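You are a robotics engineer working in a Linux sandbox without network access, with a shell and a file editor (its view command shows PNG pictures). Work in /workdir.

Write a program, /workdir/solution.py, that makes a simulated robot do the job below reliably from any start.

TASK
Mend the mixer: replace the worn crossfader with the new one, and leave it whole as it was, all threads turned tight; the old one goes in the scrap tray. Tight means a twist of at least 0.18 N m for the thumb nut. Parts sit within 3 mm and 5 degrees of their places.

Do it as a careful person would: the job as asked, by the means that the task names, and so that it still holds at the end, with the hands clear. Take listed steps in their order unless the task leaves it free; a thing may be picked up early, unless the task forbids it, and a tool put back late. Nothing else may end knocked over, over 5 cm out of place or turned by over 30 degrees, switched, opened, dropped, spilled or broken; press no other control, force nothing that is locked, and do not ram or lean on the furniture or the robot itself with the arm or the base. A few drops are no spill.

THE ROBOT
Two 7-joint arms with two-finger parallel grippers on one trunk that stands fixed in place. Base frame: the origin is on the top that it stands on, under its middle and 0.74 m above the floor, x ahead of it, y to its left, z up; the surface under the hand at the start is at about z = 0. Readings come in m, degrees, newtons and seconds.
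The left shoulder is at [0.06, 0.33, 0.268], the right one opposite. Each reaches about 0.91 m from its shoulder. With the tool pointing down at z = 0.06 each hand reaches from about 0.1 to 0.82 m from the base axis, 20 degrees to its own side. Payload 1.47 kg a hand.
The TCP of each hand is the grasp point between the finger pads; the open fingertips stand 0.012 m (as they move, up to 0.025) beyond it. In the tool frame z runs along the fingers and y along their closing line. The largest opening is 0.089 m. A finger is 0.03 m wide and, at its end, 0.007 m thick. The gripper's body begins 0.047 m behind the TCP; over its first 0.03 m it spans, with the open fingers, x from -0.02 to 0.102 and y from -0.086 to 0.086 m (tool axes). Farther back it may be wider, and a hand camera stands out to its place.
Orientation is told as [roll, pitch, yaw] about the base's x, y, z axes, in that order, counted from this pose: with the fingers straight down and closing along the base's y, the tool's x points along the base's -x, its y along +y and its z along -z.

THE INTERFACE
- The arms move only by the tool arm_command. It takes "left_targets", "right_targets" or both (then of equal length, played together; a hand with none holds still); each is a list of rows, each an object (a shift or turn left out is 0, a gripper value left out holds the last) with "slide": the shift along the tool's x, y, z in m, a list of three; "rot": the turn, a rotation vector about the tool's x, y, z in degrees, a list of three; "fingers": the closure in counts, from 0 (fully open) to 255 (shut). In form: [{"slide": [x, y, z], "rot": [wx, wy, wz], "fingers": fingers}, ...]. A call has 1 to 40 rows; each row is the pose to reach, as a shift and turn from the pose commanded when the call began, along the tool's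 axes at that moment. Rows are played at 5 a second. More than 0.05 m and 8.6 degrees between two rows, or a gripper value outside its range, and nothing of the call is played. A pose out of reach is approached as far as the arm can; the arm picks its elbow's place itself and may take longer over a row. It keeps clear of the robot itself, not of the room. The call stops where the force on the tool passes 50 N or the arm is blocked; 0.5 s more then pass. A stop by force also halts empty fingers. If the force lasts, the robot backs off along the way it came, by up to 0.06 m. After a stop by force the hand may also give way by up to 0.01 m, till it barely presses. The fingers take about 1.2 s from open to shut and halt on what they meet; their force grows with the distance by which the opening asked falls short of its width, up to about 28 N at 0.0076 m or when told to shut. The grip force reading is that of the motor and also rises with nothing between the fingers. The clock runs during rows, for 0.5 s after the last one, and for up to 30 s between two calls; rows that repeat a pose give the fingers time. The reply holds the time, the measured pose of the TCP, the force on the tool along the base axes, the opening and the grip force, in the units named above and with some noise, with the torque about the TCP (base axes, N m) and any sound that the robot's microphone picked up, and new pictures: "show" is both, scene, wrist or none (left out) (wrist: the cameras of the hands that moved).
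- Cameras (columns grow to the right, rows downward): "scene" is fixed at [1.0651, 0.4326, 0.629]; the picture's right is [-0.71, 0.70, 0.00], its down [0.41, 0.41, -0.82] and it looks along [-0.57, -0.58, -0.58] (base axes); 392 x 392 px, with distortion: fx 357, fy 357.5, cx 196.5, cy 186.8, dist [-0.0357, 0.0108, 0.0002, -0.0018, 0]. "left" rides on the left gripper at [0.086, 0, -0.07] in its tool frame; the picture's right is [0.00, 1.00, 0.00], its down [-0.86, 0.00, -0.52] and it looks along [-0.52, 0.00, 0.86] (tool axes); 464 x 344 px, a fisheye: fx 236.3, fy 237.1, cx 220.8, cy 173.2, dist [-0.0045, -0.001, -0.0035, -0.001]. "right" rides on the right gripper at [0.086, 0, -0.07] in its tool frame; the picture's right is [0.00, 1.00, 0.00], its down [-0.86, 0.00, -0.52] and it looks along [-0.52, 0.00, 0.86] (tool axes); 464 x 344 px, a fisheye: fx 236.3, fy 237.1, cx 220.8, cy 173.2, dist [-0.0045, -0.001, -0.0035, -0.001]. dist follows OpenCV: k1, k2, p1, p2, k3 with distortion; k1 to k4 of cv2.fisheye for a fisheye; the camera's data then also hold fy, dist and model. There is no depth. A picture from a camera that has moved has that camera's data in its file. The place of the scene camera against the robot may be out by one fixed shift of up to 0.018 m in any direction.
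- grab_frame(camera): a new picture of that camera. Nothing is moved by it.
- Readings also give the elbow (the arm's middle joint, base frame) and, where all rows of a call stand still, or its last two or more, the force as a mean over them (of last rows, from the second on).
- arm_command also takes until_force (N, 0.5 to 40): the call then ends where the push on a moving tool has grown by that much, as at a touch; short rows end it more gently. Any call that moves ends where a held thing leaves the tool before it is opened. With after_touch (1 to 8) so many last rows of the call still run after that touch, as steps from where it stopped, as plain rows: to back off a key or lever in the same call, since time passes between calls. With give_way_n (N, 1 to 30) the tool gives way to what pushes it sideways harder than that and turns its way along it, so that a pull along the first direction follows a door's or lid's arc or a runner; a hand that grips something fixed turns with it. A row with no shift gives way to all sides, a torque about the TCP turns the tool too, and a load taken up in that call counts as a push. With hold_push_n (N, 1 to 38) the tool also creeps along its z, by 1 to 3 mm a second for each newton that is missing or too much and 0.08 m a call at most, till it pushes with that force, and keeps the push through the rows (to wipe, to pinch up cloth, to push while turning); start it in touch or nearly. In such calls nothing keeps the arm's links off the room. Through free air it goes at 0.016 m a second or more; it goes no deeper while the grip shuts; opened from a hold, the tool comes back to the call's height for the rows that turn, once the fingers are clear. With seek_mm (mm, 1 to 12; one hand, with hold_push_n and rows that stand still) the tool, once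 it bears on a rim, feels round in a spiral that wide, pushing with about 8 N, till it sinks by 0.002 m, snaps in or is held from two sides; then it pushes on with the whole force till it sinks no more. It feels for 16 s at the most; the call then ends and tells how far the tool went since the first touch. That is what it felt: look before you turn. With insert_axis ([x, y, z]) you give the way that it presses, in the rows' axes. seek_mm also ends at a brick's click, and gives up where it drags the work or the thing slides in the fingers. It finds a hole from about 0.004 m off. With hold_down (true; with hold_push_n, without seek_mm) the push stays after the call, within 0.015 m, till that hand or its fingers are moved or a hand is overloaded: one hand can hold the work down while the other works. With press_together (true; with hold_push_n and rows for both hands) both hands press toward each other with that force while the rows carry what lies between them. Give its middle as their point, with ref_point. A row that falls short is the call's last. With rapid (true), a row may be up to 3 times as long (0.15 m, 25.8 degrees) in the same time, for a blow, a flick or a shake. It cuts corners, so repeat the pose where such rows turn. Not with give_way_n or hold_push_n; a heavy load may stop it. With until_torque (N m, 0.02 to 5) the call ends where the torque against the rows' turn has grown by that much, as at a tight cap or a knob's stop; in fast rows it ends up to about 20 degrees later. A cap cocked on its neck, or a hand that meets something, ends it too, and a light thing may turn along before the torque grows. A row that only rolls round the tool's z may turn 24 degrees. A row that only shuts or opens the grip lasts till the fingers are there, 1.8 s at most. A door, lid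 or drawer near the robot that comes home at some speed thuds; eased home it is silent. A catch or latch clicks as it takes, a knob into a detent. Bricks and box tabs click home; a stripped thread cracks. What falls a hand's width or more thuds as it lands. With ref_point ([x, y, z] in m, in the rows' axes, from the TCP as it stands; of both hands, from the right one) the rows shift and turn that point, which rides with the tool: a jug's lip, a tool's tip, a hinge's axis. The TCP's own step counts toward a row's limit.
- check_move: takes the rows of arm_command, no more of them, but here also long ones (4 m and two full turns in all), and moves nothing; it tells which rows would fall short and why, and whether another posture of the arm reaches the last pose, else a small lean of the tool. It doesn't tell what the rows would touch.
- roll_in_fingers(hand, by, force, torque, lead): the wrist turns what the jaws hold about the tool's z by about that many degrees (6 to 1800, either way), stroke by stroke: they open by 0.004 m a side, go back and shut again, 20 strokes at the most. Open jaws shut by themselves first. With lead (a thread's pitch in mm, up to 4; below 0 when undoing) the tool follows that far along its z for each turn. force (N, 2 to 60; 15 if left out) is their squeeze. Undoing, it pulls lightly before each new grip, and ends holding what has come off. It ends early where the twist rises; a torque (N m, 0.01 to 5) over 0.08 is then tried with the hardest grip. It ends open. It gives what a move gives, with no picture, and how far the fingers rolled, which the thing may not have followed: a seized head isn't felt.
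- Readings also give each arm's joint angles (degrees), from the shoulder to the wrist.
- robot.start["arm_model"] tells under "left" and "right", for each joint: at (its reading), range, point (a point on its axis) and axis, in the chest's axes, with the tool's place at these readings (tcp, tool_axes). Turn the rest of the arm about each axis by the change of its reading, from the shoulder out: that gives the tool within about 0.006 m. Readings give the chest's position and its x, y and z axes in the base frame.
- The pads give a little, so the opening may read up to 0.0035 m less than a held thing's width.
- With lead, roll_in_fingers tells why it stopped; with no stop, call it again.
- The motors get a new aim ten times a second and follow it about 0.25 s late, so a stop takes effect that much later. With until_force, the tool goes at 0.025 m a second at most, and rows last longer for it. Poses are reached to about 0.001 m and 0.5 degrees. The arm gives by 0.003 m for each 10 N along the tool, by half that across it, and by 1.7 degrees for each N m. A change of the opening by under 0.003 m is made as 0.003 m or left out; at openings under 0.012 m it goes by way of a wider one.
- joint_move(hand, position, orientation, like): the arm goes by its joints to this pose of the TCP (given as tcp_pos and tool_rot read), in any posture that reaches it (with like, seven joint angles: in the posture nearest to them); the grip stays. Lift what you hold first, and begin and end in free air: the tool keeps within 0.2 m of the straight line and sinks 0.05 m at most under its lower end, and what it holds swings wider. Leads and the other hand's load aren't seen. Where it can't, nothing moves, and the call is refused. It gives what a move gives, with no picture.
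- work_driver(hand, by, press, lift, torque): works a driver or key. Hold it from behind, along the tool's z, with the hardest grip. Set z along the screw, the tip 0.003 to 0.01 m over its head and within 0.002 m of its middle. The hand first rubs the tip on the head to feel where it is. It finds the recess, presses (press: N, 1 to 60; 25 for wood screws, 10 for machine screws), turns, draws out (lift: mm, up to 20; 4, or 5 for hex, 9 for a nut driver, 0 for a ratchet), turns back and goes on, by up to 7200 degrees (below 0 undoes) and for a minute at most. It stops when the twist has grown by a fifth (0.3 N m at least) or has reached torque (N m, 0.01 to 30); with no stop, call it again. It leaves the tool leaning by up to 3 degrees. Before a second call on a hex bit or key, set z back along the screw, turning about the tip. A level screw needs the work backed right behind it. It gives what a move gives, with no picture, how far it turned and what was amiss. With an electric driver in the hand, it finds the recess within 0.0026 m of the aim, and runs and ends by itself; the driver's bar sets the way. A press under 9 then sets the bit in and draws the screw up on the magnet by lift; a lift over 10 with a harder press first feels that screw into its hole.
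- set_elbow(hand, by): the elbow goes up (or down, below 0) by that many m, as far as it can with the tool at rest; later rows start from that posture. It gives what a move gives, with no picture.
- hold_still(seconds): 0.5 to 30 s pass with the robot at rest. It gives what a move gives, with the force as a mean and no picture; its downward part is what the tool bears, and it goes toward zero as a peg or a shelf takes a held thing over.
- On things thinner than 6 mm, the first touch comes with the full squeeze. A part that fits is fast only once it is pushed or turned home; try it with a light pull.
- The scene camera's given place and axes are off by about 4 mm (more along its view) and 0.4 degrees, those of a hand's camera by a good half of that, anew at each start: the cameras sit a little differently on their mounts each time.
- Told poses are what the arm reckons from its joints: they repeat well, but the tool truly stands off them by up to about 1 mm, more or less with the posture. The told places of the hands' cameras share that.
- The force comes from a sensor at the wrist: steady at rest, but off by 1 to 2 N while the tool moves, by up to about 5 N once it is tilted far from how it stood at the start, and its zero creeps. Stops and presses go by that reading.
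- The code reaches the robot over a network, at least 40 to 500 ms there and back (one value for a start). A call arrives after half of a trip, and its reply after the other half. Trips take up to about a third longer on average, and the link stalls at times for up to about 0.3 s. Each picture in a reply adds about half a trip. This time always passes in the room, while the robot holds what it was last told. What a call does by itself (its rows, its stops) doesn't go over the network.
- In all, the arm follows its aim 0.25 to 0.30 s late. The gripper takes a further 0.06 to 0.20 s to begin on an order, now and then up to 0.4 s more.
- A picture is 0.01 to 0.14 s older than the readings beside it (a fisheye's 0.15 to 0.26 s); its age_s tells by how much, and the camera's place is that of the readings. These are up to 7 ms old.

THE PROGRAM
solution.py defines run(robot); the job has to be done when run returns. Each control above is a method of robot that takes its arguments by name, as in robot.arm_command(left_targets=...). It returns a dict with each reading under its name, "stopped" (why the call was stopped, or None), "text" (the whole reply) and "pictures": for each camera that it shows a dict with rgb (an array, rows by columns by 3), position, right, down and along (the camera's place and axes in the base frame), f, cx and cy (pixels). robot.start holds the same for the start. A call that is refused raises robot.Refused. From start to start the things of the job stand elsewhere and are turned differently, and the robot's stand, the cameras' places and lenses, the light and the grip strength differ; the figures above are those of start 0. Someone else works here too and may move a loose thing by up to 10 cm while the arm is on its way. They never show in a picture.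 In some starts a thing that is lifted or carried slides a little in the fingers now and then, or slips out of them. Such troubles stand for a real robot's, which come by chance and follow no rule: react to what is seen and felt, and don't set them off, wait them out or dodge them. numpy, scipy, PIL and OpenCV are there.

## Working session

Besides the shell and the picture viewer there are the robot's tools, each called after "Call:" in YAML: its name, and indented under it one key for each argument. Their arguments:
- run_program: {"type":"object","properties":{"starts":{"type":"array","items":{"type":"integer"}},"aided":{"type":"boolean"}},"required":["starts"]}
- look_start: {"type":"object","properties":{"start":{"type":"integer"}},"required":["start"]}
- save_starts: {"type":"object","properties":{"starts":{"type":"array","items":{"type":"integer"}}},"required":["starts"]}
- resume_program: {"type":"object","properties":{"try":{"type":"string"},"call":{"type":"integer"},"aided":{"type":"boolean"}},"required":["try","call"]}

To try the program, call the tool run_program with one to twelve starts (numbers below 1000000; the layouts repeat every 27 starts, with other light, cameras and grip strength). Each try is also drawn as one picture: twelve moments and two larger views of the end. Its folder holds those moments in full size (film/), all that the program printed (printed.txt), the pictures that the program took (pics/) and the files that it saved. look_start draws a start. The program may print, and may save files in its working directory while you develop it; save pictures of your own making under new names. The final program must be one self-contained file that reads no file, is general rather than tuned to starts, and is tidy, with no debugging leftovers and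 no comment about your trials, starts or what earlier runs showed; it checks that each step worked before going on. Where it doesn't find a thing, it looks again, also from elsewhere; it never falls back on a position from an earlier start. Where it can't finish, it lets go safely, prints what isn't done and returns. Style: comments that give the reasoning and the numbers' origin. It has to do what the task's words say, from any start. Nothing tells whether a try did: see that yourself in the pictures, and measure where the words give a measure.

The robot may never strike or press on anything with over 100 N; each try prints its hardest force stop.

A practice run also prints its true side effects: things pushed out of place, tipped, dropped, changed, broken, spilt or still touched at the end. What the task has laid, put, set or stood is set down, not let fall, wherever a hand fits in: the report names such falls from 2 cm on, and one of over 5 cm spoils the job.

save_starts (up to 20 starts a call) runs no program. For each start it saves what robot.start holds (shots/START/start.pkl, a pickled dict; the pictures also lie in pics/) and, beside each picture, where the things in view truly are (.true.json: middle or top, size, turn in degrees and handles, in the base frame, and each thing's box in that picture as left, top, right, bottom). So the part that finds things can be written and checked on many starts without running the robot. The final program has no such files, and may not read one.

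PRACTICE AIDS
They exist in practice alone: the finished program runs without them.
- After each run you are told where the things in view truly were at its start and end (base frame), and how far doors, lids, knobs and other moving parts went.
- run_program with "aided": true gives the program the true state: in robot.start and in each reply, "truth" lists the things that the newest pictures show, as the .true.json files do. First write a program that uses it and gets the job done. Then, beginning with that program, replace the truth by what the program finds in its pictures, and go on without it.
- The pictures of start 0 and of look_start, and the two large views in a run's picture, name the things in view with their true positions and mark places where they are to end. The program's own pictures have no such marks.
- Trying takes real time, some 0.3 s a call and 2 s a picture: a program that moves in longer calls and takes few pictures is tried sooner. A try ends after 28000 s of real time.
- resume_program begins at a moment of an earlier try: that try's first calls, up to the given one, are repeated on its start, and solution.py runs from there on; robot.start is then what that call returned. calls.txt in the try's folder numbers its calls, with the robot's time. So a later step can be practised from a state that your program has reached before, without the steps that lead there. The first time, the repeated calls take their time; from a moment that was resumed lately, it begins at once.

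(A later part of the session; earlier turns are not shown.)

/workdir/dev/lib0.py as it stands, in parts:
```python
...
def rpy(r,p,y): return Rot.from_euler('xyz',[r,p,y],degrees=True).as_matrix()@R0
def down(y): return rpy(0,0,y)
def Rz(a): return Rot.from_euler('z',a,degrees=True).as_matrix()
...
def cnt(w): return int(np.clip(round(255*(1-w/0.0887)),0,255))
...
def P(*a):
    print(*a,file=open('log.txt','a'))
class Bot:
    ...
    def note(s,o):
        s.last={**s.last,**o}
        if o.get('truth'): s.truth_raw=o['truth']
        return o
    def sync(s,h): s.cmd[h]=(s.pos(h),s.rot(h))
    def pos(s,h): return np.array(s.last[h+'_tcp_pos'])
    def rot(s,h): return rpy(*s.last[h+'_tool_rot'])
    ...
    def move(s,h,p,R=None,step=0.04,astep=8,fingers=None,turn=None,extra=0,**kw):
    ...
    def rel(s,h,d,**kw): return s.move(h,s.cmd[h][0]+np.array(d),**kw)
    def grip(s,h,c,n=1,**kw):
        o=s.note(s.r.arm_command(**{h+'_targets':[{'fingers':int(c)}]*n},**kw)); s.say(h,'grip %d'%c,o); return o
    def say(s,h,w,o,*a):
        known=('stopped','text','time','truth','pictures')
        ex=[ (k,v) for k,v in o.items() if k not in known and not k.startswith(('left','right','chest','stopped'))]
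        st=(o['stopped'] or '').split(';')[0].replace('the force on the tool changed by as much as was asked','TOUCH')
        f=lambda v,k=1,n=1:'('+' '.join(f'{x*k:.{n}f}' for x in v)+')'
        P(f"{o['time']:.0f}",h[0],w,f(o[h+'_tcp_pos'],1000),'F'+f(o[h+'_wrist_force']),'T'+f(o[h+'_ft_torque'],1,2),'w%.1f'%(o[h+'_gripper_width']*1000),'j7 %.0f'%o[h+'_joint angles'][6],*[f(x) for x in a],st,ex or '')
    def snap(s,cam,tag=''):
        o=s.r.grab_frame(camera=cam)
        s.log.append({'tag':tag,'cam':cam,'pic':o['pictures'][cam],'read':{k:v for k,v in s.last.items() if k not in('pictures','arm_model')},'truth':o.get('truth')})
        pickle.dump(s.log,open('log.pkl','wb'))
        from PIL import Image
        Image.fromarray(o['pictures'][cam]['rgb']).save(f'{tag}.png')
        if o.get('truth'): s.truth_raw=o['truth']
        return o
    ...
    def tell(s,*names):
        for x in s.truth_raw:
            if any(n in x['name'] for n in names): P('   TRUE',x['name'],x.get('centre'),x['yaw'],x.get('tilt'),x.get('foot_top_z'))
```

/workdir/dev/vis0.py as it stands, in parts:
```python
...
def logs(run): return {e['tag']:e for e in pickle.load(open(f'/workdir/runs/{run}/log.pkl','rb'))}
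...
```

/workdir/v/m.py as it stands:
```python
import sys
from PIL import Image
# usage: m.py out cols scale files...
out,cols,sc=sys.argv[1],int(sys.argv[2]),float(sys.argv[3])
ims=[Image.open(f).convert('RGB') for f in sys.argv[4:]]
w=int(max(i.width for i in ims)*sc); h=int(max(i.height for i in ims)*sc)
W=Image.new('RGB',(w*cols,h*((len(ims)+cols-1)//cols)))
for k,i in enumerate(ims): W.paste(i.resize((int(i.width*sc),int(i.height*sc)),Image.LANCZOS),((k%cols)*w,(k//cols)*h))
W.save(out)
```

View /workdir/v/a.png

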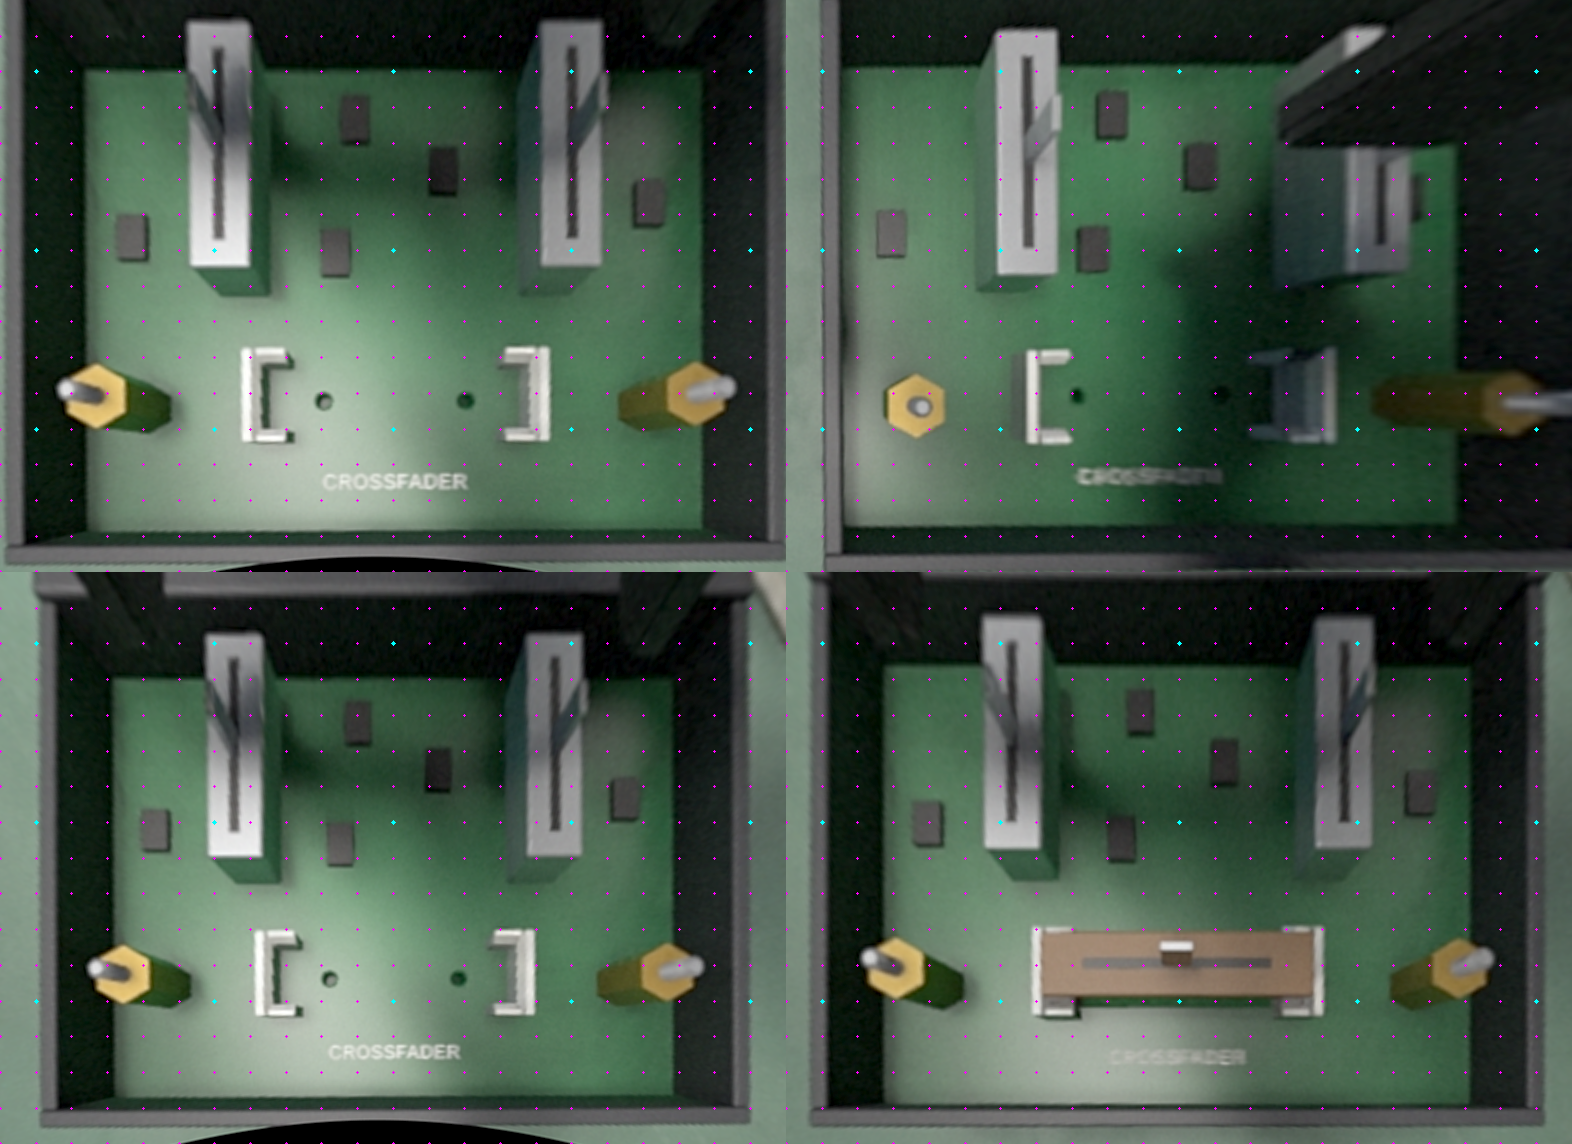

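```bash
cd /workdir; cat > dev/kin0.py <<'E'
import numpy as np
from scipy.spatial.transform import Rotation as Rot
UP=np.array([0,0,1.])
SH={'left':np.array([.06,.33,.268]),'right':np.array([.06,-.33,.268])}
def unit(v): return v/np.linalg.norm(v)
def posture(h,p,R):
    S=SH[h]; z=R[:,2]; F=p-.247*z; u=S-F
    for _ in range(6):
        u=unit(u-z*(u@z)); W=F+.076*u; d=np.linalg.norm(W-S); e=(W-S)/d
        n=unit(UP-e*e[2]); a=np.clip((.2977**2+d*d-.3512**2)/(2*d),-.2977,.2977); E=S+a*e+n*np.sqrt(.2977**2-a*a)
        g=unit(E-W); n=unit(n-g*(n@g)); ax=g*.975+n*.2207
        u=ax
    u=unit(u-z*(u@z))
    spin=np.degrees(np.arctan2(np.cross(-u,R[:,0])@-z,-u@R[:,0]))
    return d,E,W,spin,np.degrees(np.arccos(-ax@z))
E
cat > v/t.py <<'E'
import sys; sys.path.insert(0,'/workdir/dev')
from kin0 import *; from vis0 import logs; from lib0 import rpy
np.set_printoptions(suppress=True,linewidth=200)
for r in['004_start0','005_start0','006_start0','007_start0']:
    for k,e in list(logs(r).items())[::2]:
        h=e['cam']; o=e['read']
        if h=='scene': continue
        d,E,W,s,j6=posture(h,np.array(o[h+'_tcp_pos']),rpy(*o[h+'_tool_rot']))
        print(k,h,'d %.3f'%d,np.round((o[h+'_elbow']-E)*1000),'spin %.0f j6 %.0f'%(s,j6),o[h+'_joint angles'])
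E
python3 v/t.py
```

```text
hi left d 0.597 [ -6. -22.  -2.] spin -162 j6 84 [30.2, 27.7, -18.0, 69.0, 8.3, 84.6, -166.6]
low left d 0.538 [ 45. 115. -45.] spin 162 j6 58 [-24.4, 47.1, 58.9, 88.7, -42.2, 68.4, -174.0]
new10 right d 0.485 [-21.  63. -10.] spin 161 j6 49 [49.7, 29.1, -34.8, 105.8, 20.8, 51.6, -174.8]
block right d 0.589 [ 1. -7. -1.] spin 177 j6 60 [1.4, 47.0, 3.4, 72.9, -2.6, 60.0, -175.4]
fing60 right d 0.557 [-14. -71. -15.] spin -169 j6 52 [-33.8, 48.5, 31.2, 83.8, -28.2, 55.9, -175.2]
fing160 right d 0.555 [-13. -72. -16.] spin -169 j6 51 [-34.2, 48.2, 31.3, 84.5, -28.2, 55.1, -175.4]
fing220 right d 0.555 [-14. -71. -16.] spin -169 j6 51 [-34.3, 48.2, 31.4, 84.4, -28.0, 55.1, -175.4]
over left d 0.555 [-19. -94. -28.] spin 69 j6 63 [51.1, 41.8, -50.3, 84.1, 33.3, 69.8, 50.4]
held0 left d 0.552 [-20. -96. -29.] spin 69 j6 62 [51.4, 42.3, -50.4, 84.8, 33.9, 69.0, 49.7]
grip1 left d 0.568 [-32. -88. -29.] spin 76 j6 60 [53.0, 49.3, -45.6, 79.2, 36.1, 66.8, 57.3]
put1 left d 0.476 [   7. -114.  -30.] spin 51 j6 44 [40.0, 38.5, -49.3, 106.8, 36.8, 52.1, 27.0]
held2 left d 0.491 [-29. -92. -21.] spin 74 j6 56 [66.6, 30.2, -54.7, 103.7, 28.1, 61.0, 55.4]
nocaps left d 0.544 [-24. -93. -27.] spin 71 j6 60 [53.1, 41.0, -48.5, 87.9, 32.4, 66.3, 52.2]
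roll0 left d 0.473 [-13. -63.  -9.] spin 66 j6 49 [44.9, 26.3, -36.1, 109.0, 19.6, 51.2, 53.0]
roll2 left d 0.477 [ -6. -28.  -2.] spin 67 j6 50 [28.0, 22.9, -17.0, 108.4, 8.2, 50.8, 61.2]
off0 left d 0.473 [ -9. -44.  -4.] spin 147 j6 49 [37.8, 23.2, -27.9, 109.3, 13.8, 50.6, 137.2]
put0 left d 0.532 [  6. -39.  -4.] spin 45 j6 51 [6.1, 37.6, -18.0, 92.7, 13.9, 51.7, 37.1]
held1 left d 0.620 [ -5. -17.  -2.] spin 71 j6 73 [23.6, 50.2, -11.7, 57.4, 9.4, 73.3, 67.4]
nonuts left d 0.540 [ -7. -21.  -1.] spin 72 j6 61 [28.1, 29.6, -12.5, 90.4, 7.0, 60.8, 67.8]
pgrip left d 0.527 [ -7. -21.  -1.] spin 75 j6 54 [29.7, 31.6, -11.6, 94.6, 7.4, 54.6, 69.9]
in_hi left d 0.543 [ -6. -15.  -1.] spin 78 j6 66 [32.2, 24.5, -10.7, 89.6, 4.7, 66.6, 75.4]
in_side left d 0.546 [ 2.  8. -0.] spin -20 j6 59 [11.9, 32.7, 4.3, 88.5, -3.0, 58.9, -18.4]
wgrip left d 0.539 [ 3.  9. -1.] spin -20 j6 53 [11.5, 36.8, 4.8, 90.9, -3.3, 52.7, -17.7]
wheld left d 0.551 [ 2.  9. -1.] spin -20 j6 62 [11.3, 31.3, 5.1, 87.0, -2.9, 61.8, -18.2]
em_hi left d 0.541 [-0. -1.  0.] spin 78 j6 66 [24.2, 23.9, -0.5, 90.3, 0.0, 65.9, 78.3]
em_side left d 0.543 [ 7. 24. -2.] spin -20 j6 57 [5.1, 33.8, 13.1, 89.3, -8.9, 57.8, -14.6]
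```

```bash
cd /workdir; cat > dev/lib1.py <<'E'
def frame(z,x):
    z=unit(np.array(z,float)); x=unit(np.array(x,float)-z*(z@x)); return np.c_[x,np.cross(z,x),z]
def go(b,h,p,R,step=.04,fingers=None,**kw):
    p=np.array(p,float); p0,Ra=b.cmd[h]
    ax=np.cross(Ra[:,2],R[:,2]); s=np.linalg.norm(ax); sw=ax/s*np.arctan2(s,Ra[:,2]@R[:,2]) if s>1e-9 else np.zeros(3)
    Q=(Rot.from_rotvec(sw).as_matrix()@Ra).T@R; tw=np.degrees(np.arctan2(Q[1,0],Q[0,0]))
    j7=b.last[h+'_joint angles'][6]*(1 if h=='left' else -1)
    want=-(posture(h,p,R)[3]-j7); tw+=360*np.round((want-tw)/360)
    n=max(1,int(np.ceil(np.linalg.norm(p-p0)/step)),int(np.ceil(np.hypot(tw,np.degrees(np.linalg.norm(sw)))/8.2)))
    poses=[(p0+(p-p0)*k/n,Rot.from_rotvec(sw*k/n).as_matrix()@Ra@Rz(tw*k/n)) for k in range(1,n+1)]
    while poses:
        part,poses=poses[:40],poses[40:]; p0,Ra=b.cmd[h]
        rows=[{'slide':(Ra.T@(q-p0)).tolist(),'rot':Rot.from_matrix(Ra.T@S).as_rotvec(degrees=True).tolist(),**({} if fingers is None else {'fingers':fingers})} for q,S in part]
        o=b.note(b.r.arm_command(**{h+'_targets':rows},**kw))
        if o['stopped']: b.sync(h); break
        b.cmd[h]=part[-1]
    b.say(h,'go',o,(b.pos(h)-p)*1000,Rot.from_matrix(b.rot(h)@R.T).as_rotvec(degrees=True))
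    return o
def fine(b,h,p,R,n=2,tol=.0003):
    for _ in range(n):
        e=p-b.pos(h); w=Rot.from_matrix(R@b.rot(h).T).as_rotvec()
        if np.linalg.norm(e)<tol and np.linalg.norm(w)<.004: break
        q,S=b.cmd[h]; b.move(h,q+e,Rot.from_rotvec(w).as_matrix()@S)
        P('    fine',np.round((b.pos(h)-p)*1000,1))
def push(b,h,n,rows=5,**kw):
    o=b.note(b.r.arm_command(**{h+'_targets':[{}]*rows},hold_push_n=n,**kw)); b.sync(h); b.say(h,'push %g %s'%(n,kw),o); return o
E
cat > dev/e5.py <<'E'
def run(robot):
    b=Bot(robot); h='left'; g='right'
    psi=145.16; C=np.array([0.5957,0.0947,0]); M=lambda x,y,z: C+Rz(psi)@[x,y,z]
    Y=psi+90
    go(b,h,[.55,.25,.28],down(180))
    B=np.array([.5881,-.1534,.009]); Ld=Rz(133)@[1,0,0]
    R=frame(-UP,-Ld)
    go(b,g,[.55,-.2,.32],down(-20)); go(b,g,B+[0,0,.2],R)
    p=B+[0,0,.011]-Ld*.003
    go(b,g,p+UP*.04,R); b.snap(g,'npre'); go(b,g,p,R,step=.01,until_force=5); b.grip(g,255); b.snap(g,'ngrip')
    rel_p=b.rot(g).T@(B-b.pos(g))
    go(b,g,p+UP*.15,R); b.snap(g,'nheld'); b.tell('new')
    H=np.array([.56,-.05,.22]); s=np.sqrt(.5); L=np.array([0,s,s])
    Rg=frame([0,s,-s],-L); pg=H-Rg@rel_p
    go(b,g,pg,Rg); fine(b,g,pg,Rg)
    Rh=frame(-L,[1,0,0]); ph=H+L*.0205
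    go(b,h,ph+L*.09,Rh,fingers=cnt(.036)); b.snap(h,'ho_l0'); b.snap(g,'ho_r0'); b.snap('scene','ho_s0'); b.tell('new')
    go(b,h,ph+L*.035,Rh); b.snap(h,'ho_l1')
    go(b,h,ph,Rh,step=.01,until_force=5); fine(b,h,ph,Rh); b.snap('scene','ho_s1')
    b.grip(h,255); b.say(g,'other',b.last); b.snap(h,'ho_l2'); b.tell('new'); b.grip(g,0); b.say(h,'other',b.last); b.snap(h,'ho_l3'); b.tell('new')
    go(b,g,pg-Rg[:,2]*.05,Rg); b.snap(g,'ho_r1')
    # side views of the left hand
    go(b,g,pg-Rg[:,2]*.08,Rg)
    Rl=down(180); pl=np.array([.58,.02,.20]); go(b,h,pl,Rl)
    Rs=frame([0,np.cos(.3),-np.sin(.3)],[0,0,1])
    go(b,g,[.58,-.2,.2],frame([0,s,-s],[1,0,0]));  go(b,g,[.58,-.14,.2],Rs); b.snap(g,'side_a'); b.tell('new')
    go(b,h,pl,down(90)); b.snap(g,'side_b')
    go(b,g,[.58,-.3,.25],frame([0,s,-s],[1,0,0]))
    Rm=down(Y-90); p=M(0,-.09,.0775)
    go(b,h,p+UP*.06,Rm); b.snap(h,'ins0'); b.tell('new')
    go(b,h,p+UP*.024,Rm); fine(b,h,p+UP*.024,Rm); b.snap(h,'ins1'); b.tell('new')
    go(b,h,p-UP*.003,Rm,step=.002,until_force=5); b.snap(h,'ins2'); b.tell('new')
    for k in range(8): b.rel(h,[0,0,-.002])
    b.snap(h,'ins3'); b.tell('new','mixer')
    b.sync(h); b.move(h,b.pos(h)+UP*.0,b.rot(h))
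    go(b,h,p+UP*.002,Rm); b.grip(h,cnt(.034)); go(b,h,p+UP*.06,Rm); b.snap(h,'ins4'); b.tell('new','mixer')
E
cat dev/lib0.py dev/kin0.py dev/lib1.py dev/e5.py > solution.py; tail -1 runs/007_start0/calls.txt
```

```text
262 525.2 s arm_command
```

Call:
resume_program:
  try: "007_start0"
  call: 262
  aided: true

```text
start 0: the program ran to its end; ended at 608 s after 59 calls; force stops 0; side effects: none; picture: runs/008_start0/film.png
truly, at the start (base frame, m): scratch mixer middle [0.598, 0.094, 0.045], turned 144.0 degrees; fader plate middle [0.634, 0.144, 0.085], turned 144.0 degrees; new crossfader middle [0.584, -0.149, 0.009], turned -137.0 degrees; thumb nut middle [0.713, 0.124, 0.082], turned 144.0 degrees; thumb nut middle [0.59, 0.213, 0.082], turned 144.0 degrees; channel fader cap middle [0.65, 0.088, 0.086], turned 144.0 degrees; channel fader cap middle [0.576, 0.142, 0.086], turned 144.0 degrees; crossfader cap middle [0.651, 0.167, 0.086], turned 144.0 degrees; scrap top [0.55, -0.31, 0.004], turned 90.0 degrees; leaflet middle [0.294, -0.051, 0.133], turned 83.0 degrees; scrap tray middle [0.55, -0.31, 0.015], turned 90.0 degrees
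truly, at the end (base frame, m): scratch mixer middle [0.596, 0.096, 0.045], turned 145.0 degrees; fader plate middle [0.424, 0.449, 0.013], turned 145.0 degrees; new crossfader middle [0.648, 0.17, 0.069], turned 145.0 degrees; thumb nut middle [0.6, 0.42, 0.008], turned -22.0 degrees; thumb nut middle [0.66, 0.42, 0.008], turned -23.0 degrees; channel fader cap middle [0.611, 0.361, 0.009], turned 144.0 degrees; channel fader cap middle [0.56, 0.36, 0.009], turned 145.0 degrees; crossfader cap middle [0.66, 0.361, 0.009], turned 144.0 degrees; worn crossfader middle [0.549, 0.521, 0.024], turned 145.0 degrees; scrap top [0.55, -0.31, 0.004], turned 90.0 degrees; scrap tray middle [0.55, -0.31, 0.015], turned 90.0 degrees; packing block middle [0.7, -0.29, 0.007], turned 90.0 degrees; leaflet middle [0.294, -0.051, 0.133], turned 83.0 degrees
```

```bash
cd /workdir; P=runs/008_start0; cut -c1-170 $P/log.txt | sed "s/\[('taken.*//" | head -80;  python3 v/m.py v/a.png 4 0.9 $P/ngrip.png $P/ho_l0.png $P/ho_r0.png $P/ho_s1.png $P/ho_l2.png $P/ho_r1.png $P/side_a.png $P/side_b.png $P/ins0.png $P/ins1.png $P/ins3.png $P/ins4.png
```

```text
527 l go (549.2 250.6 279.1) F(-0.2 0.2 -0.2) T(-0.01 -0.01 0.01) w88.7 j7 10 (-0.8 0.6 -0.9) (-0.4 -0.1 0.4)  
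529 r go (550.3 -199.9 320.3) F(0.2 -0.4 -0.5) T(0.05 0.03 -0.01) w88.7 j7 -148 (0.3 0.1 0.3) (0.0 0.1 -0.1)  
535 r go (588.5 -152.9 209.3) F(-0.1 -0.4 0.0) T(0.05 -0.02 -0.02) w88.7 j7 46 (0.4 0.5 0.3) (-0.1 -0.1 -0.0)  
537 r go (590.1 -155.8 60.6) F(-0.1 -0.3 -0.2) T(0.04 0.00 -0.02) w88.7 j7 39 (-0.0 -0.2 0.6) (-0.1 -0.1 0.1)  
540 r go (589.8 -156.1 20.1) F(-0.4 -0.6 0.1) T(0.09 -0.06 -0.02) w88.7 j7 37 (-0.3 -0.5 0.1) (-0.1 -0.1 0.1)  
542 r grip 255 (589.8 -155.9 20.3) F(0.3 -0.7 0.2) T(0.09 0.05 -0.01) w76.0 j7 37  
544 r go (590.1 -155.6 170.2) F(0.2 -0.5 -0.4) T(0.09 0.04 -0.02) w76.0 j7 44 (-0.0 -0.0 0.2) (-0.1 0.0 0.1)  
   TRUE new crossfader [0.585, -0.149, 0.159] -137.0 90 [0.15, 0.168]
547 r go (559.9 -59.5 226.9) F(-1.5 -1.5 1.7) T(-0.01 -0.17 -0.21) w76.0 j7 67 (0.4 0.6 1.0) (0.0 0.0 -0.0)  
548 r move (558.7 -60.7 224.6) F(-1.3 -2.1 1.4) T(0.04 -0.14 -0.16) w76.0 j7 67 (-0.5 0.0 -0.2) (0.0 0.1 -0.1)  
    fine [-0.8 -0.6 -1.3]
549 r move (559.7 -59.6 225.9) F(-1.1 -1.5 1.2) T(0.01 -0.12 -0.14) w76.0 j7 67 (-0.3 0.5 -0.2) (0.0 0.1 -0.2)  
    fine [0.2 0.5 0. ]
551 l go (560.6 27.8 298.4) F(-0.1 0.2 -0.3) T(-0.03 -0.01 0.03) w36.0 j7 -5 (0.6 -0.3 0.3) (-0.1 -0.2 0.4)  
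   TRUE new crossfader [0.56, -0.046, 0.224] 180.0 45 [0.201, 0.248]
554 l go (561.2 -9.5 259.1) F(-0.1 0.0 0.1) T(0.02 0.01 0.03) w36.0 j7 -6 (1.2 1.3 -0.1) (0.0 -0.1 0.2)  
557 l go (560.7 -34.4 234.2) F(-0.3 0.1 -0.2) T(-0.01 -0.02 0.04) w36.0 j7 -6 (0.7 1.1 -0.3) (-0.0 0.0 0.2)  
558 l move (560.6 -35.5 234.4) F(-0.3 0.3 0.1) T(0.00 -0.02 0.05) w36.0 j7 -6 (1.3 1.1 -0.4) (0.0 -0.1 0.4)  
    fine [ 0.6  0.  -0.1]
560 l move (559.3 -36.3 234.3) F(-0.3 0.3 0.1) T(0.00 -0.01 0.03) w36.0 j7 -6 (0.6 0.3 -0.6) (-0.0 -0.2 0.1)  
    fine [-0.7 -0.8 -0.2]
562 l grip 255 (559.4 -36.1 234.3) F(0.0 0.1 -0.1) T(-0.03 -0.01 -0.06) w18.0 j7 -6  
562 r other (559.9 -60.0 226.6) F(-1.3 -1.7 1.2) T(0.07 -0.12 -0.03) w76.0 j7 67  [('arm_model', {'left': {'at': [38.01, -20.53, -15.3, 121.51, -5.44, 78.45, -155.27], 'r
   TRUE new crossfader [0.56, -0.046, 0.224] 180.0 45 [0.201, 0.248]
564 r grip 0 (560.1 -60.0 226.5) F(-1.5 -1.5 1.6) T(0.00 -0.16 -0.17) w88.7 j7 67  
564 l other (559.4 -36.2 234.2) F(-0.3 0.2 -0.1) T(-0.02 -0.01 0.05) w18.0 j7 -6  [('arm_model', {'left': {'at': [38.01, -20.53, -15.3, 121.51, -5.44, 78.45, -155.27], 'r
   TRUE new crossfader [0.56, -0.046, 0.224] 180.0 45 [0.201, 0.248]
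566 r go (558.8 -96.2 261.1) F(-1.4 -1.6 1.7) T(0.00 -0.13 -0.16) w88.7 j7 69 (-0.7 -0.7 -0.1) (0.0 0.0 -0.0)  
567 r go (559.2 -116.2 282.3) F(-1.3 -1.8 1.0) T(0.09 -0.12 -0.15) w88.7 j7 70 (-0.3 0.5 -0.1) (0.0 0.0 0.2)  
569 l go (581.2 20.7 199.4) F(-0.2 -0.1 -0.1) T(0.03 -0.03 0.01) w18.0 j7 32 (1.2 0.7 -0.6) (-0.1 -0.3 0.3)  
572 r go (579.7 -199.8 200.2) F(-1.2 -1.7 1.9) T(-0.02 -0.12 -0.14) w88.7 j7 -35 (-0.3 0.2 0.2) (0.2 0.2 0.1)  
575 r go (580.1 -139.6 199.7) F(-2.1 -2.1 2.5) T(-0.25 -0.09 -0.32) w88.7 j7 -136 (0.1 0.4 -0.3) (0.1 0.1 0.1)  
   TRUE new crossfader [0.581, 0.02, 0.185] -180.0 0 [0.161, 0.209]
579 l go (580.5 20.0 199.8) F(0.0 0.1 -0.1) T(0.01 0.01 0.00) w18.0 j7 -53 (0.5 0.0 -0.2) (0.0 -0.1 0.3)  
583 r go (580.2 -300.1 250.2) F(-1.6 -1.8 1.6) T(0.02 -0.17 -0.19) w88.7 j7 -37 (0.2 -0.1 0.2) (0.0 0.1 -0.2)  
585 l go (647.1 168.9 136.2) F(-0.1 -0.4 0.1) T(0.08 -0.02 0.01) w18.0 j7 -17 (-0.0 0.3 -1.3) (-0.1 -0.4 0.3)  
   TRUE new crossfader [0.648, 0.17, 0.122] 146.0 0 [0.099, 0.146]
587 l go (648.0 168.6 102.1) F(-0.1 0.1 0.0) T(0.01 -0.01 0.01) w18.0 j7 -17 (0.9 0.0 0.6) (-0.1 -0.1 0.2)  
589 l move (646.5 168.8 99.8) F(0.0 0.2 -0.1) T(-0.02 0.00 0.00) w18.0 j7 -17 (0.3 0.3 -1.1) (-0.1 -0.1 0.5)  
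    fine [-0.6  0.2 -1.7]
590 l move (646.8 169.0 102.1) F(-0.2 0.1 -0.2) T(0.00 -0.02 0.01) w18.0 j7 -18 (-0.0 0.7 -0.5) (-0.1 -0.2 0.2)  
    fine [-0.3  0.4  0.6]
   TRUE new crossfader [0.647, 0.169, 0.088] 145.0 0 [0.064, 0.112]
594 l go (648.0 169.2 82.6) F(0.3 0.5 0.8) T(-0.01 -0.01 -0.06) w18.0 j7 -17 (0.9 0.6 8.1) (-0.1 -0.1 0.1) stopped in row 13 (left hand): TOUCH 
   TRUE new crossfader [0.648, 0.169, 0.069] 145.0 0 [0.045, 0.092]
595 l move (648.0 169.2 82.6) F(-2.1 0.9 3.4) T(0.02 -0.02 -0.06) w18.0 j7 -17 (0.0 0.0 2.0) (0.0 0.0 0.0)  
596 l move (648.0 169.2 82.6) F(-4.3 1.7 6.9) T(0.00 0.04 -0.07) w18.0 j7 -17 (0.0 0.0 4.0) (0.0 0.0 0.0)  
597 l move (648.0 169.2 82.6) F(-6.1 2.1 10.4) T(0.02 0.14 -0.07) w18.0 j7 -17 (0.0 0.0 6.0) (0.0 0.0 0.0)  
598 l move (648.0 169.3 82.6) F(-8.5 2.7 13.6) T(0.03 0.17 -0.07) w18.0 j7 -17 (0.0 0.1 8.0) (0.0 0.0 0.0)  
599 l move (648.0 169.3 82.6) F(-11.0 3.5 16.8) T(0.00 0.17 -0.07) w18.0 j7 -17 (0.0 0.1 10.0) (-0.1 -0.1 0.0)  
600 l move (647.9 169.3 82.5) F(-13.7 4.1 20.5) T(0.01 0.15 -0.08) w18.0 j7 -17 (-0.1 0.1 11.9) (-0.1 -0.2 0.0)  
602 l move (647.9 169.4 82.5) F(-15.8 5.2 23.4) T(-0.11 0.17 -0.08) w18.0 j7 -17 (-0.1 0.2 13.9) (-0.1 -0.2 0.0)  
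602 l move (648.0 169.3 82.4) F(-17.5 5.4 27.5) T(0.10 0.47 -0.04) w18.0 j7 -17 (0.0 0.1 15.8) (-0.1 -0.1 0.0)  
   TRUE scratch mixer [0.596, 0.096, 0.045] 145.0 0 [0.0, 0.09]
   TRUE new crossfader [0.648, 0.17, 0.068] 145.0 0 [0.045, 0.092]
604 l move (648.0 169.3 82.3) F(-16.4 4.8 27.2) T(0.23 0.60 -0.02) w18.0 j7 -17 (0.0 0.0 -0.1) (0.1 0.1 -0.0)  
605 l go (648.0 169.2 82.3) F(-17.3 7.2 31.3) T(0.18 0.52 -0.07) w18.0 j7 -17 (0.9 0.6 2.8) (-0.0 -0.2 0.1)  
607 l grip 157 (647.4 169.6 81.5) F(0.1 -0.2 0.3) T(0.06 0.03 0.00) w34.0 j7 -17  
608 l go (646.3 168.4 120.4) F(0.3 0.2 -0.2) T(-0.02 0.04 0.02) w34.0 j7 -17 (-0.8 -0.2 -17.1) (0.0 0.0 0.2)  
   TRUE scratch mixer [0.596, 0.096, 0.045] 145.0 0 [0.0, 0.09]
   TRUE new crossfader [0.648, 0.17, 0.069] 145.0 0 [0.045, 0.093]
```

View /workdir/v/a.png

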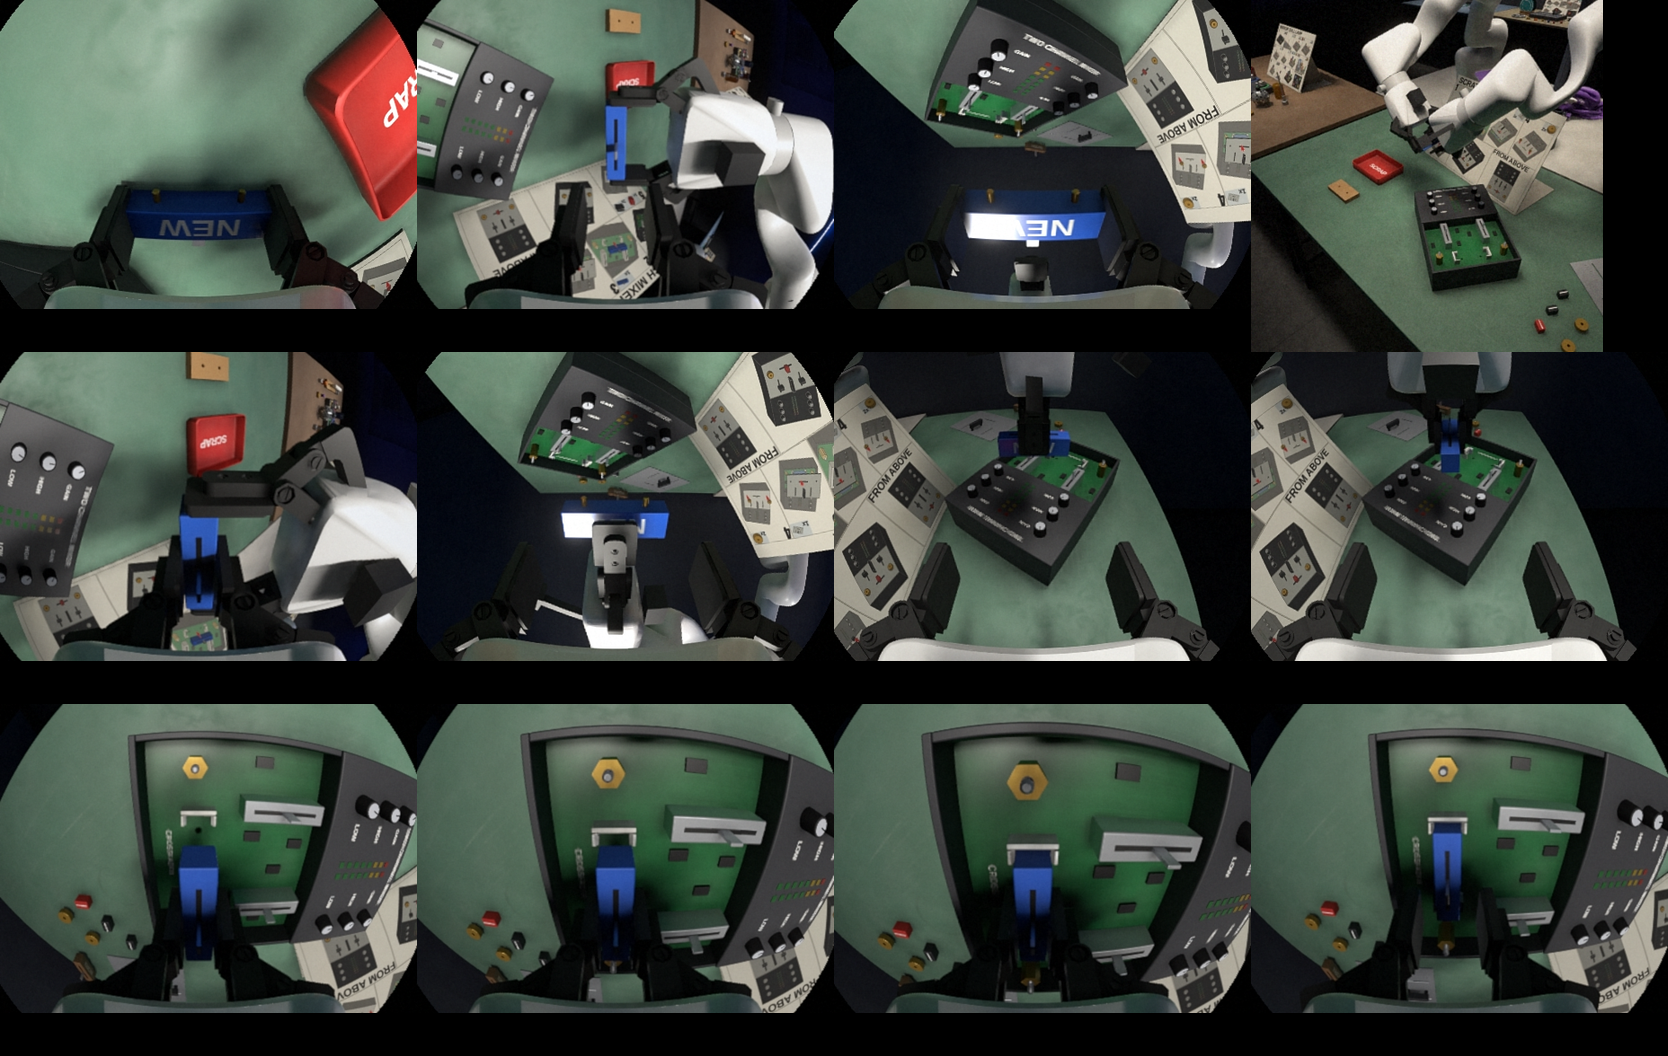

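```bash
cd /workdir; grep -n ' 59[345]\.' runs/008_start0/calls.txt; cat > dev/e6.py <<'E'
def run(robot):
    b=Bot(robot); h='left'
    b.say(h,'start',b.last)
    for n in(8,15,22,30,37):
        push(b,h,n,rows=10); b.snap(h,f'p{n}'); b.tell('new','mixer')
    b.rel(h,[0,0,.004]); b.rel(h,[0,0,.004]); b.rel(h,[0,0,.004])
    b.snap(h,'up'); b.tell('new','mixer')
    push(b,h,30,seek_mm=3); b.snap(h,'seek'); b.tell('new','mixer')
    push(b,h,37,rows=10,give_way_n=2); b.snap(h,'gw'); b.tell('new','mixer')
E
sed -i "s/known=('stopped','text','time','truth','pictures')/known=('stopped','text','time','truth','pictures','taken','arm_model')/" dev/lib0.py
cat dev/lib0.py dev/kin0.py dev/lib1.py dev/e6.py > solution.py
```

```text
306:306 593.9 s arm_command
307:307 594.2 s grab_frame
308:308 595.4 s arm_command
```

Call:
resume_program:
  try: "008_start0"
  call: 307
  aided: true

```text
start 0: the program ran to its end; ended at 625 s after 18 calls; force stops 0; side effects: cf mixer is still touched; cf new is still touched; picture: runs/009_start0/film.png
truly, at the start (base frame, m): scratch mixer middle [0.598, 0.094, 0.045], turned 144.0 degrees; fader plate middle [0.634, 0.144, 0.085], turned 144.0 degrees; new crossfader middle [0.584, -0.149, 0.009], turned -137.0 degrees; thumb nut middle [0.713, 0.124, 0.082], turned 144.0 degrees; thumb nut middle [0.59, 0.213, 0.082], turned 144.0 degrees; channel fader cap middle [0.65, 0.088, 0.086], turned 144.0 degrees; channel fader cap middle [0.576, 0.142, 0.086], turned 144.0 degrees; crossfader cap middle [0.651, 0.167, 0.086], turned 144.0 degrees; scrap top [0.55, -0.31, 0.004], turned 90.0 degrees; leaflet middle [0.294, -0.051, 0.133], turned 83.0 degrees; scrap tray middle [0.55, -0.31, 0.015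], turned 90.0 degrees
truly, at the end (base frame, m): scratch mixer middle [0.596, 0.096, 0.045], turned 145.0 degrees; fader plate middle [0.424, 0.449, 0.013], turned 145.0 degrees; new crossfader middle [0.648, 0.17, 0.063], turned 145.0 degrees; thumb nut middle [0.6, 0.42, 0.008], turned -22.0 degrees; thumb nut middle [0.66, 0.42, 0.008], turned -23.0 degrees; channel fader cap middle [0.611, 0.361, 0.009], turned 144.0 degrees; channel fader cap middle [0.56, 0.36, 0.009], turned 145.0 degrees; crossfader cap middle [0.66, 0.361, 0.009], turned 144.0 degrees; worn crossfader middle [0.549, 0.521, 0.024], turned 145.0 degrees; scrap top [0.55, -0.31, 0.004], turned 90.0 degrees; scrap tray middle [0.55, -0.31, 0.015], turned 90.0 degrees; packing block middle [0.7, -0.29, 0.007], turned 90.0 degrees; leaflet middle [0.294, -0.051, 0.133], turned 83.0 degrees
```

```bash
cd /workdir; P=runs/009_start0; cut -c1-330 $P/log.txt
```

```text
594 l start (647.8 169.4 82.5) F(0.2 0.2 0.3) T(0.03 -0.04 -0.07) w18.0 j7 -17  
597 l push 8 {} (647.8 169.4 82.5) F(-5.3 1.8 8.7) T(0.03 0.08 -0.07) w18.0 j7 -17  
   TRUE scratch mixer [0.596, 0.096, 0.045] 145.0 0 [0.0, 0.09]
   TRUE new crossfader [0.648, 0.169, 0.069] 145.0 0 [0.045, 0.092]
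600 l push 15 {} (647.8 169.5 82.5) F(-9.7 3.1 14.9) T(0.02 0.17 -0.07) w18.0 j7 -17  
   TRUE scratch mixer [0.596, 0.096, 0.045] 145.0 0 [0.0, 0.09]
   TRUE new crossfader [0.648, 0.169, 0.069] 145.0 0 [0.045, 0.092]
604 l push 22 {} (647.7 169.6 82.4) F(-14.5 4.7 22.0) T(-0.05 0.21 -0.07) w18.0 j7 -17  
   TRUE scratch mixer [0.596, 0.096, 0.045] 145.0 0 [0.0, 0.09]
   TRUE new crossfader [0.648, 0.169, 0.068] 145.0 0 [0.045, 0.092]
607 l push 30 {} (647.8 169.6 82.4) F(-19.5 5.8 29.9) T(0.04 0.34 -0.05) w18.0 j7 -17  
   TRUE scratch mixer [0.596, 0.096, 0.045] 145.0 0 [0.0, 0.09]
   TRUE new crossfader [0.648, 0.17, 0.068] 145.0 0 [0.045, 0.092]
610 l push 37 {} (649.9 167.8 77.1) F(-17.2 5.1 35.2) T(0.05 0.36 -0.04) w18.0 j7 -17  
   TRUE scratch mixer [0.596, 0.096, 0.045] 145.0 0 [0.0, 0.09]
   TRUE new crossfader [0.648, 0.17, 0.068] 145.0 0 [0.045, 0.092]
612 l move (649.8 167.8 77.1) F(-12.4 3.2 28.9) T(0.22 0.44 -0.01) w18.0 j7 -17 (-0.1 0.0 -4.0) (0.1 -0.1 0.0)  
613 l move (649.8 167.8 77.0) F(-8.2 2.5 21.1) T(-0.18 -0.14 -0.07) w18.0 j7 -17 (-0.1 0.0 -8.1) (0.1 -0.1 0.0)  
614 l move (649.9 167.9 75.5) F(-1.5 0.2 11.7) T(0.03 0.06 -0.04) w18.0 j7 -17 (0.0 0.1 -13.6) (0.1 -0.1 0.0)  
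   TRUE scratch mixer [0.596, 0.096, 0.045] 145.0 0 [0.0, 0.09]
   TRUE new crossfader [0.648, 0.17, 0.066] 145.0 0 [0.043, 0.09]
621 l push 30 {'seek_mm': 3} (650.1 168.2 71.8) F(0.0 0.1 0.1) T(0.02 -0.03 0.02) w18.0 j7 -17 stopped in row 5 (left hand): it sank and bears again, or is held from two sides [('the left tool went since the first touch', [0.0002, 0.0002, -0.0034]), ('heard', 'snap')]
   TRUE scratch mixer [0.596, 0.096, 0.045] 145.0 0 [0.0, 0.09]
   TRUE new crossfader [0.648, 0.17, 0.063] 145.0 0 [0.039, 0.087]
624 l push 37 {'give_way_n': 2} (650.0 168.0 71.3) F(0.9 -2.8 35.8) T(1.03 0.53 -0.06) w18.0 j7 -17  
   TRUE scratch mixer [0.596, 0.096, 0.045] 145.0 0 [0.0, 0.09]
   TRUE new crossfader [0.648, 0.17, 0.063] 145.0 0 [0.039, 0.086]
```

```bash
cd /workdir; tail -1 runs/009_start0/calls.txt; cat > dev/e7.py <<'E'
def spin(b,h,deg,dz=0,per=23.9,**kw):
    n=int(np.ceil(abs(deg)/per))
    p,R=b.cmd[h]
    rows=[{'slide':(R.T@UP*dz*k/n).tolist(),'rot':[0,0,-deg*k/n]} for k in range(1,n+1)]
    o=b.note(b.r.arm_command(**{h+'_targets':rows},**kw))
    if o['stopped'] or 'hold_push_n' in kw: b.sync(h)
    else: b.cmd[h]=(p+UP*dz,Rz(deg)@R)
    b.say(h,'spin %d'%deg,o)
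    return o
def run(robot):
    b=Bot(robot); h='left'
    psi=145.16; C=np.array([0.5957,0.0947,0]); M=lambda x,y,z: C+Rz(psi)@[x,y,z]
    b.grip(h,cnt(.034)); go(b,h,b.pos(h)+UP*.1,down(psi))
    R=down(234.6); Q=np.array([.4101,.4302,.0366])
    go(b,h,Q+UP*.1,R); go(b,h,Q+UP*.01,R); fine(b,h,Q+UP*.01,R); b.rel(h,[0,0,-.01]); b.grip(h,255)
    go(b,h,Q+UP*.12,R,step=.02)
    R=down(234.6+.25); p=M(0,-.0387,.108)
    go(b,h,p+UP*.045,R,step=.025); go(b,h,p+UP*.018,R); fine(b,h,p+UP*.018,R); b.snap(h,'pl0'); b.tell('plate','mixer')
    go(b,h,p-UP*.004,R,step=.002,until_force=5); b.snap(h,'pl1'); b.tell('plate')
    push(b,h,10,seek_mm=3); b.snap(h,'pl2'); b.tell('plate')
    b.grip(h,cnt(.03)); go(b,h,p+UP*.05,R); b.snap(h,'pl3'); b.tell('plate')
    for nut,(Q,x,off) in enumerate([(np.array([.6597,.420,.0303]),.076,0),(np.array([.5999,.4197,.0295]),-.076,.002)]):
        R=down(234)
        go(b,h,Q+UP*.12,R,fingers=cnt(.04)); go(b,h,Q+UP*.01,R); fine(b,h,Q+UP*.01,R); b.rel(h,[0,0,-.0105]); b.grip(h,255); dz=b.pos(h)[2]
        go(b,h,Q+UP*.12,R)
        p=M(x+off,-.092,.075+dz); R=down(psi+90+60)
        go(b,h,p+UP*.04,R); go(b,h,p+UP*.012,R); fine(b,h,p+UP*.012,R); b.snap(h,f'n{nut}0'); b.tell('nut')
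        go(b,h,p,R,step=.002,until_force=3); b.snap(h,f'n{nut}1'); b.tell('nut')
        push(b,h,5,seek_mm=4); b.snap(h,f'n{nut}2'); b.tell('nut')
        for k in range(8):
            z=b.pos(h)[2]
            o=spin(b,h,-270,hold_push_n=3,until_torque=.12) if nut else spin(b,h,-270,-.0006,until_torque=.12)
            if k in(0,1,4): b.snap(h,f'n{nut}s{k}'); b.tell('nut')
            if o['stopped']: break
            b.grip(h,cnt(.036)); spin(b,h,270); b.grip(h,255)
        else:
            o=spin(b,h,-200,per=8,until_torque=.1)
        for k in range(10 if nut else 5): spin(b,h,-5)
        b.snap(h,f'n{nut}e'); b.tell('nut','mixer')
        b.grip(h,cnt(.04)); b.rel(h,[0,0,.04])
    for k,(Q,x,y,off) in enumerate([([.6602,.3605,.0284],0,-.09,(0,0)),([.6098,.3598,.0276],-.046,-.026,(0.0,.002)),([.5596,.3598,.0278],.046,-.026,(0.002,0))]):
        R=down(234); Q=np.array(Q)
        go(b,h,Q+UP*.12,R,fingers=cnt(.036)); go(b,h,Q+UP*.01,R); fine(b,h,Q+UP*.01,R); b.rel(h,[0,0,-.01]); b.grip(h,255); dz=b.pos(h)[2]
        go(b,h,Q+UP*.12,R)
        p=M(x+off[0],y+off[1],.078+dz); R=down(psi+90)
        go(b,h,p+UP*.04,R); go(b,h,p+UP*.014,R); fine(b,h,p+UP*.014,R); b.snap(h,f'c{k}0'); b.tell('cap')
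        go(b,h,p-UP*.003,R,step=.002,until_force=3); b.snap(h,f'c{k}1'); b.tell('cap')
        push(b,h,30,seek_mm=4); b.snap(h,f'c{k}2'); b.tell('cap')
        b.grip(h,cnt(.036)); b.rel(h,[0,0,.04])
E
cat dev/lib0.py dev/kin0.py dev/lib1.py dev/e7.py > solution.py
```

```text
325 624.3 s grab_frame
```

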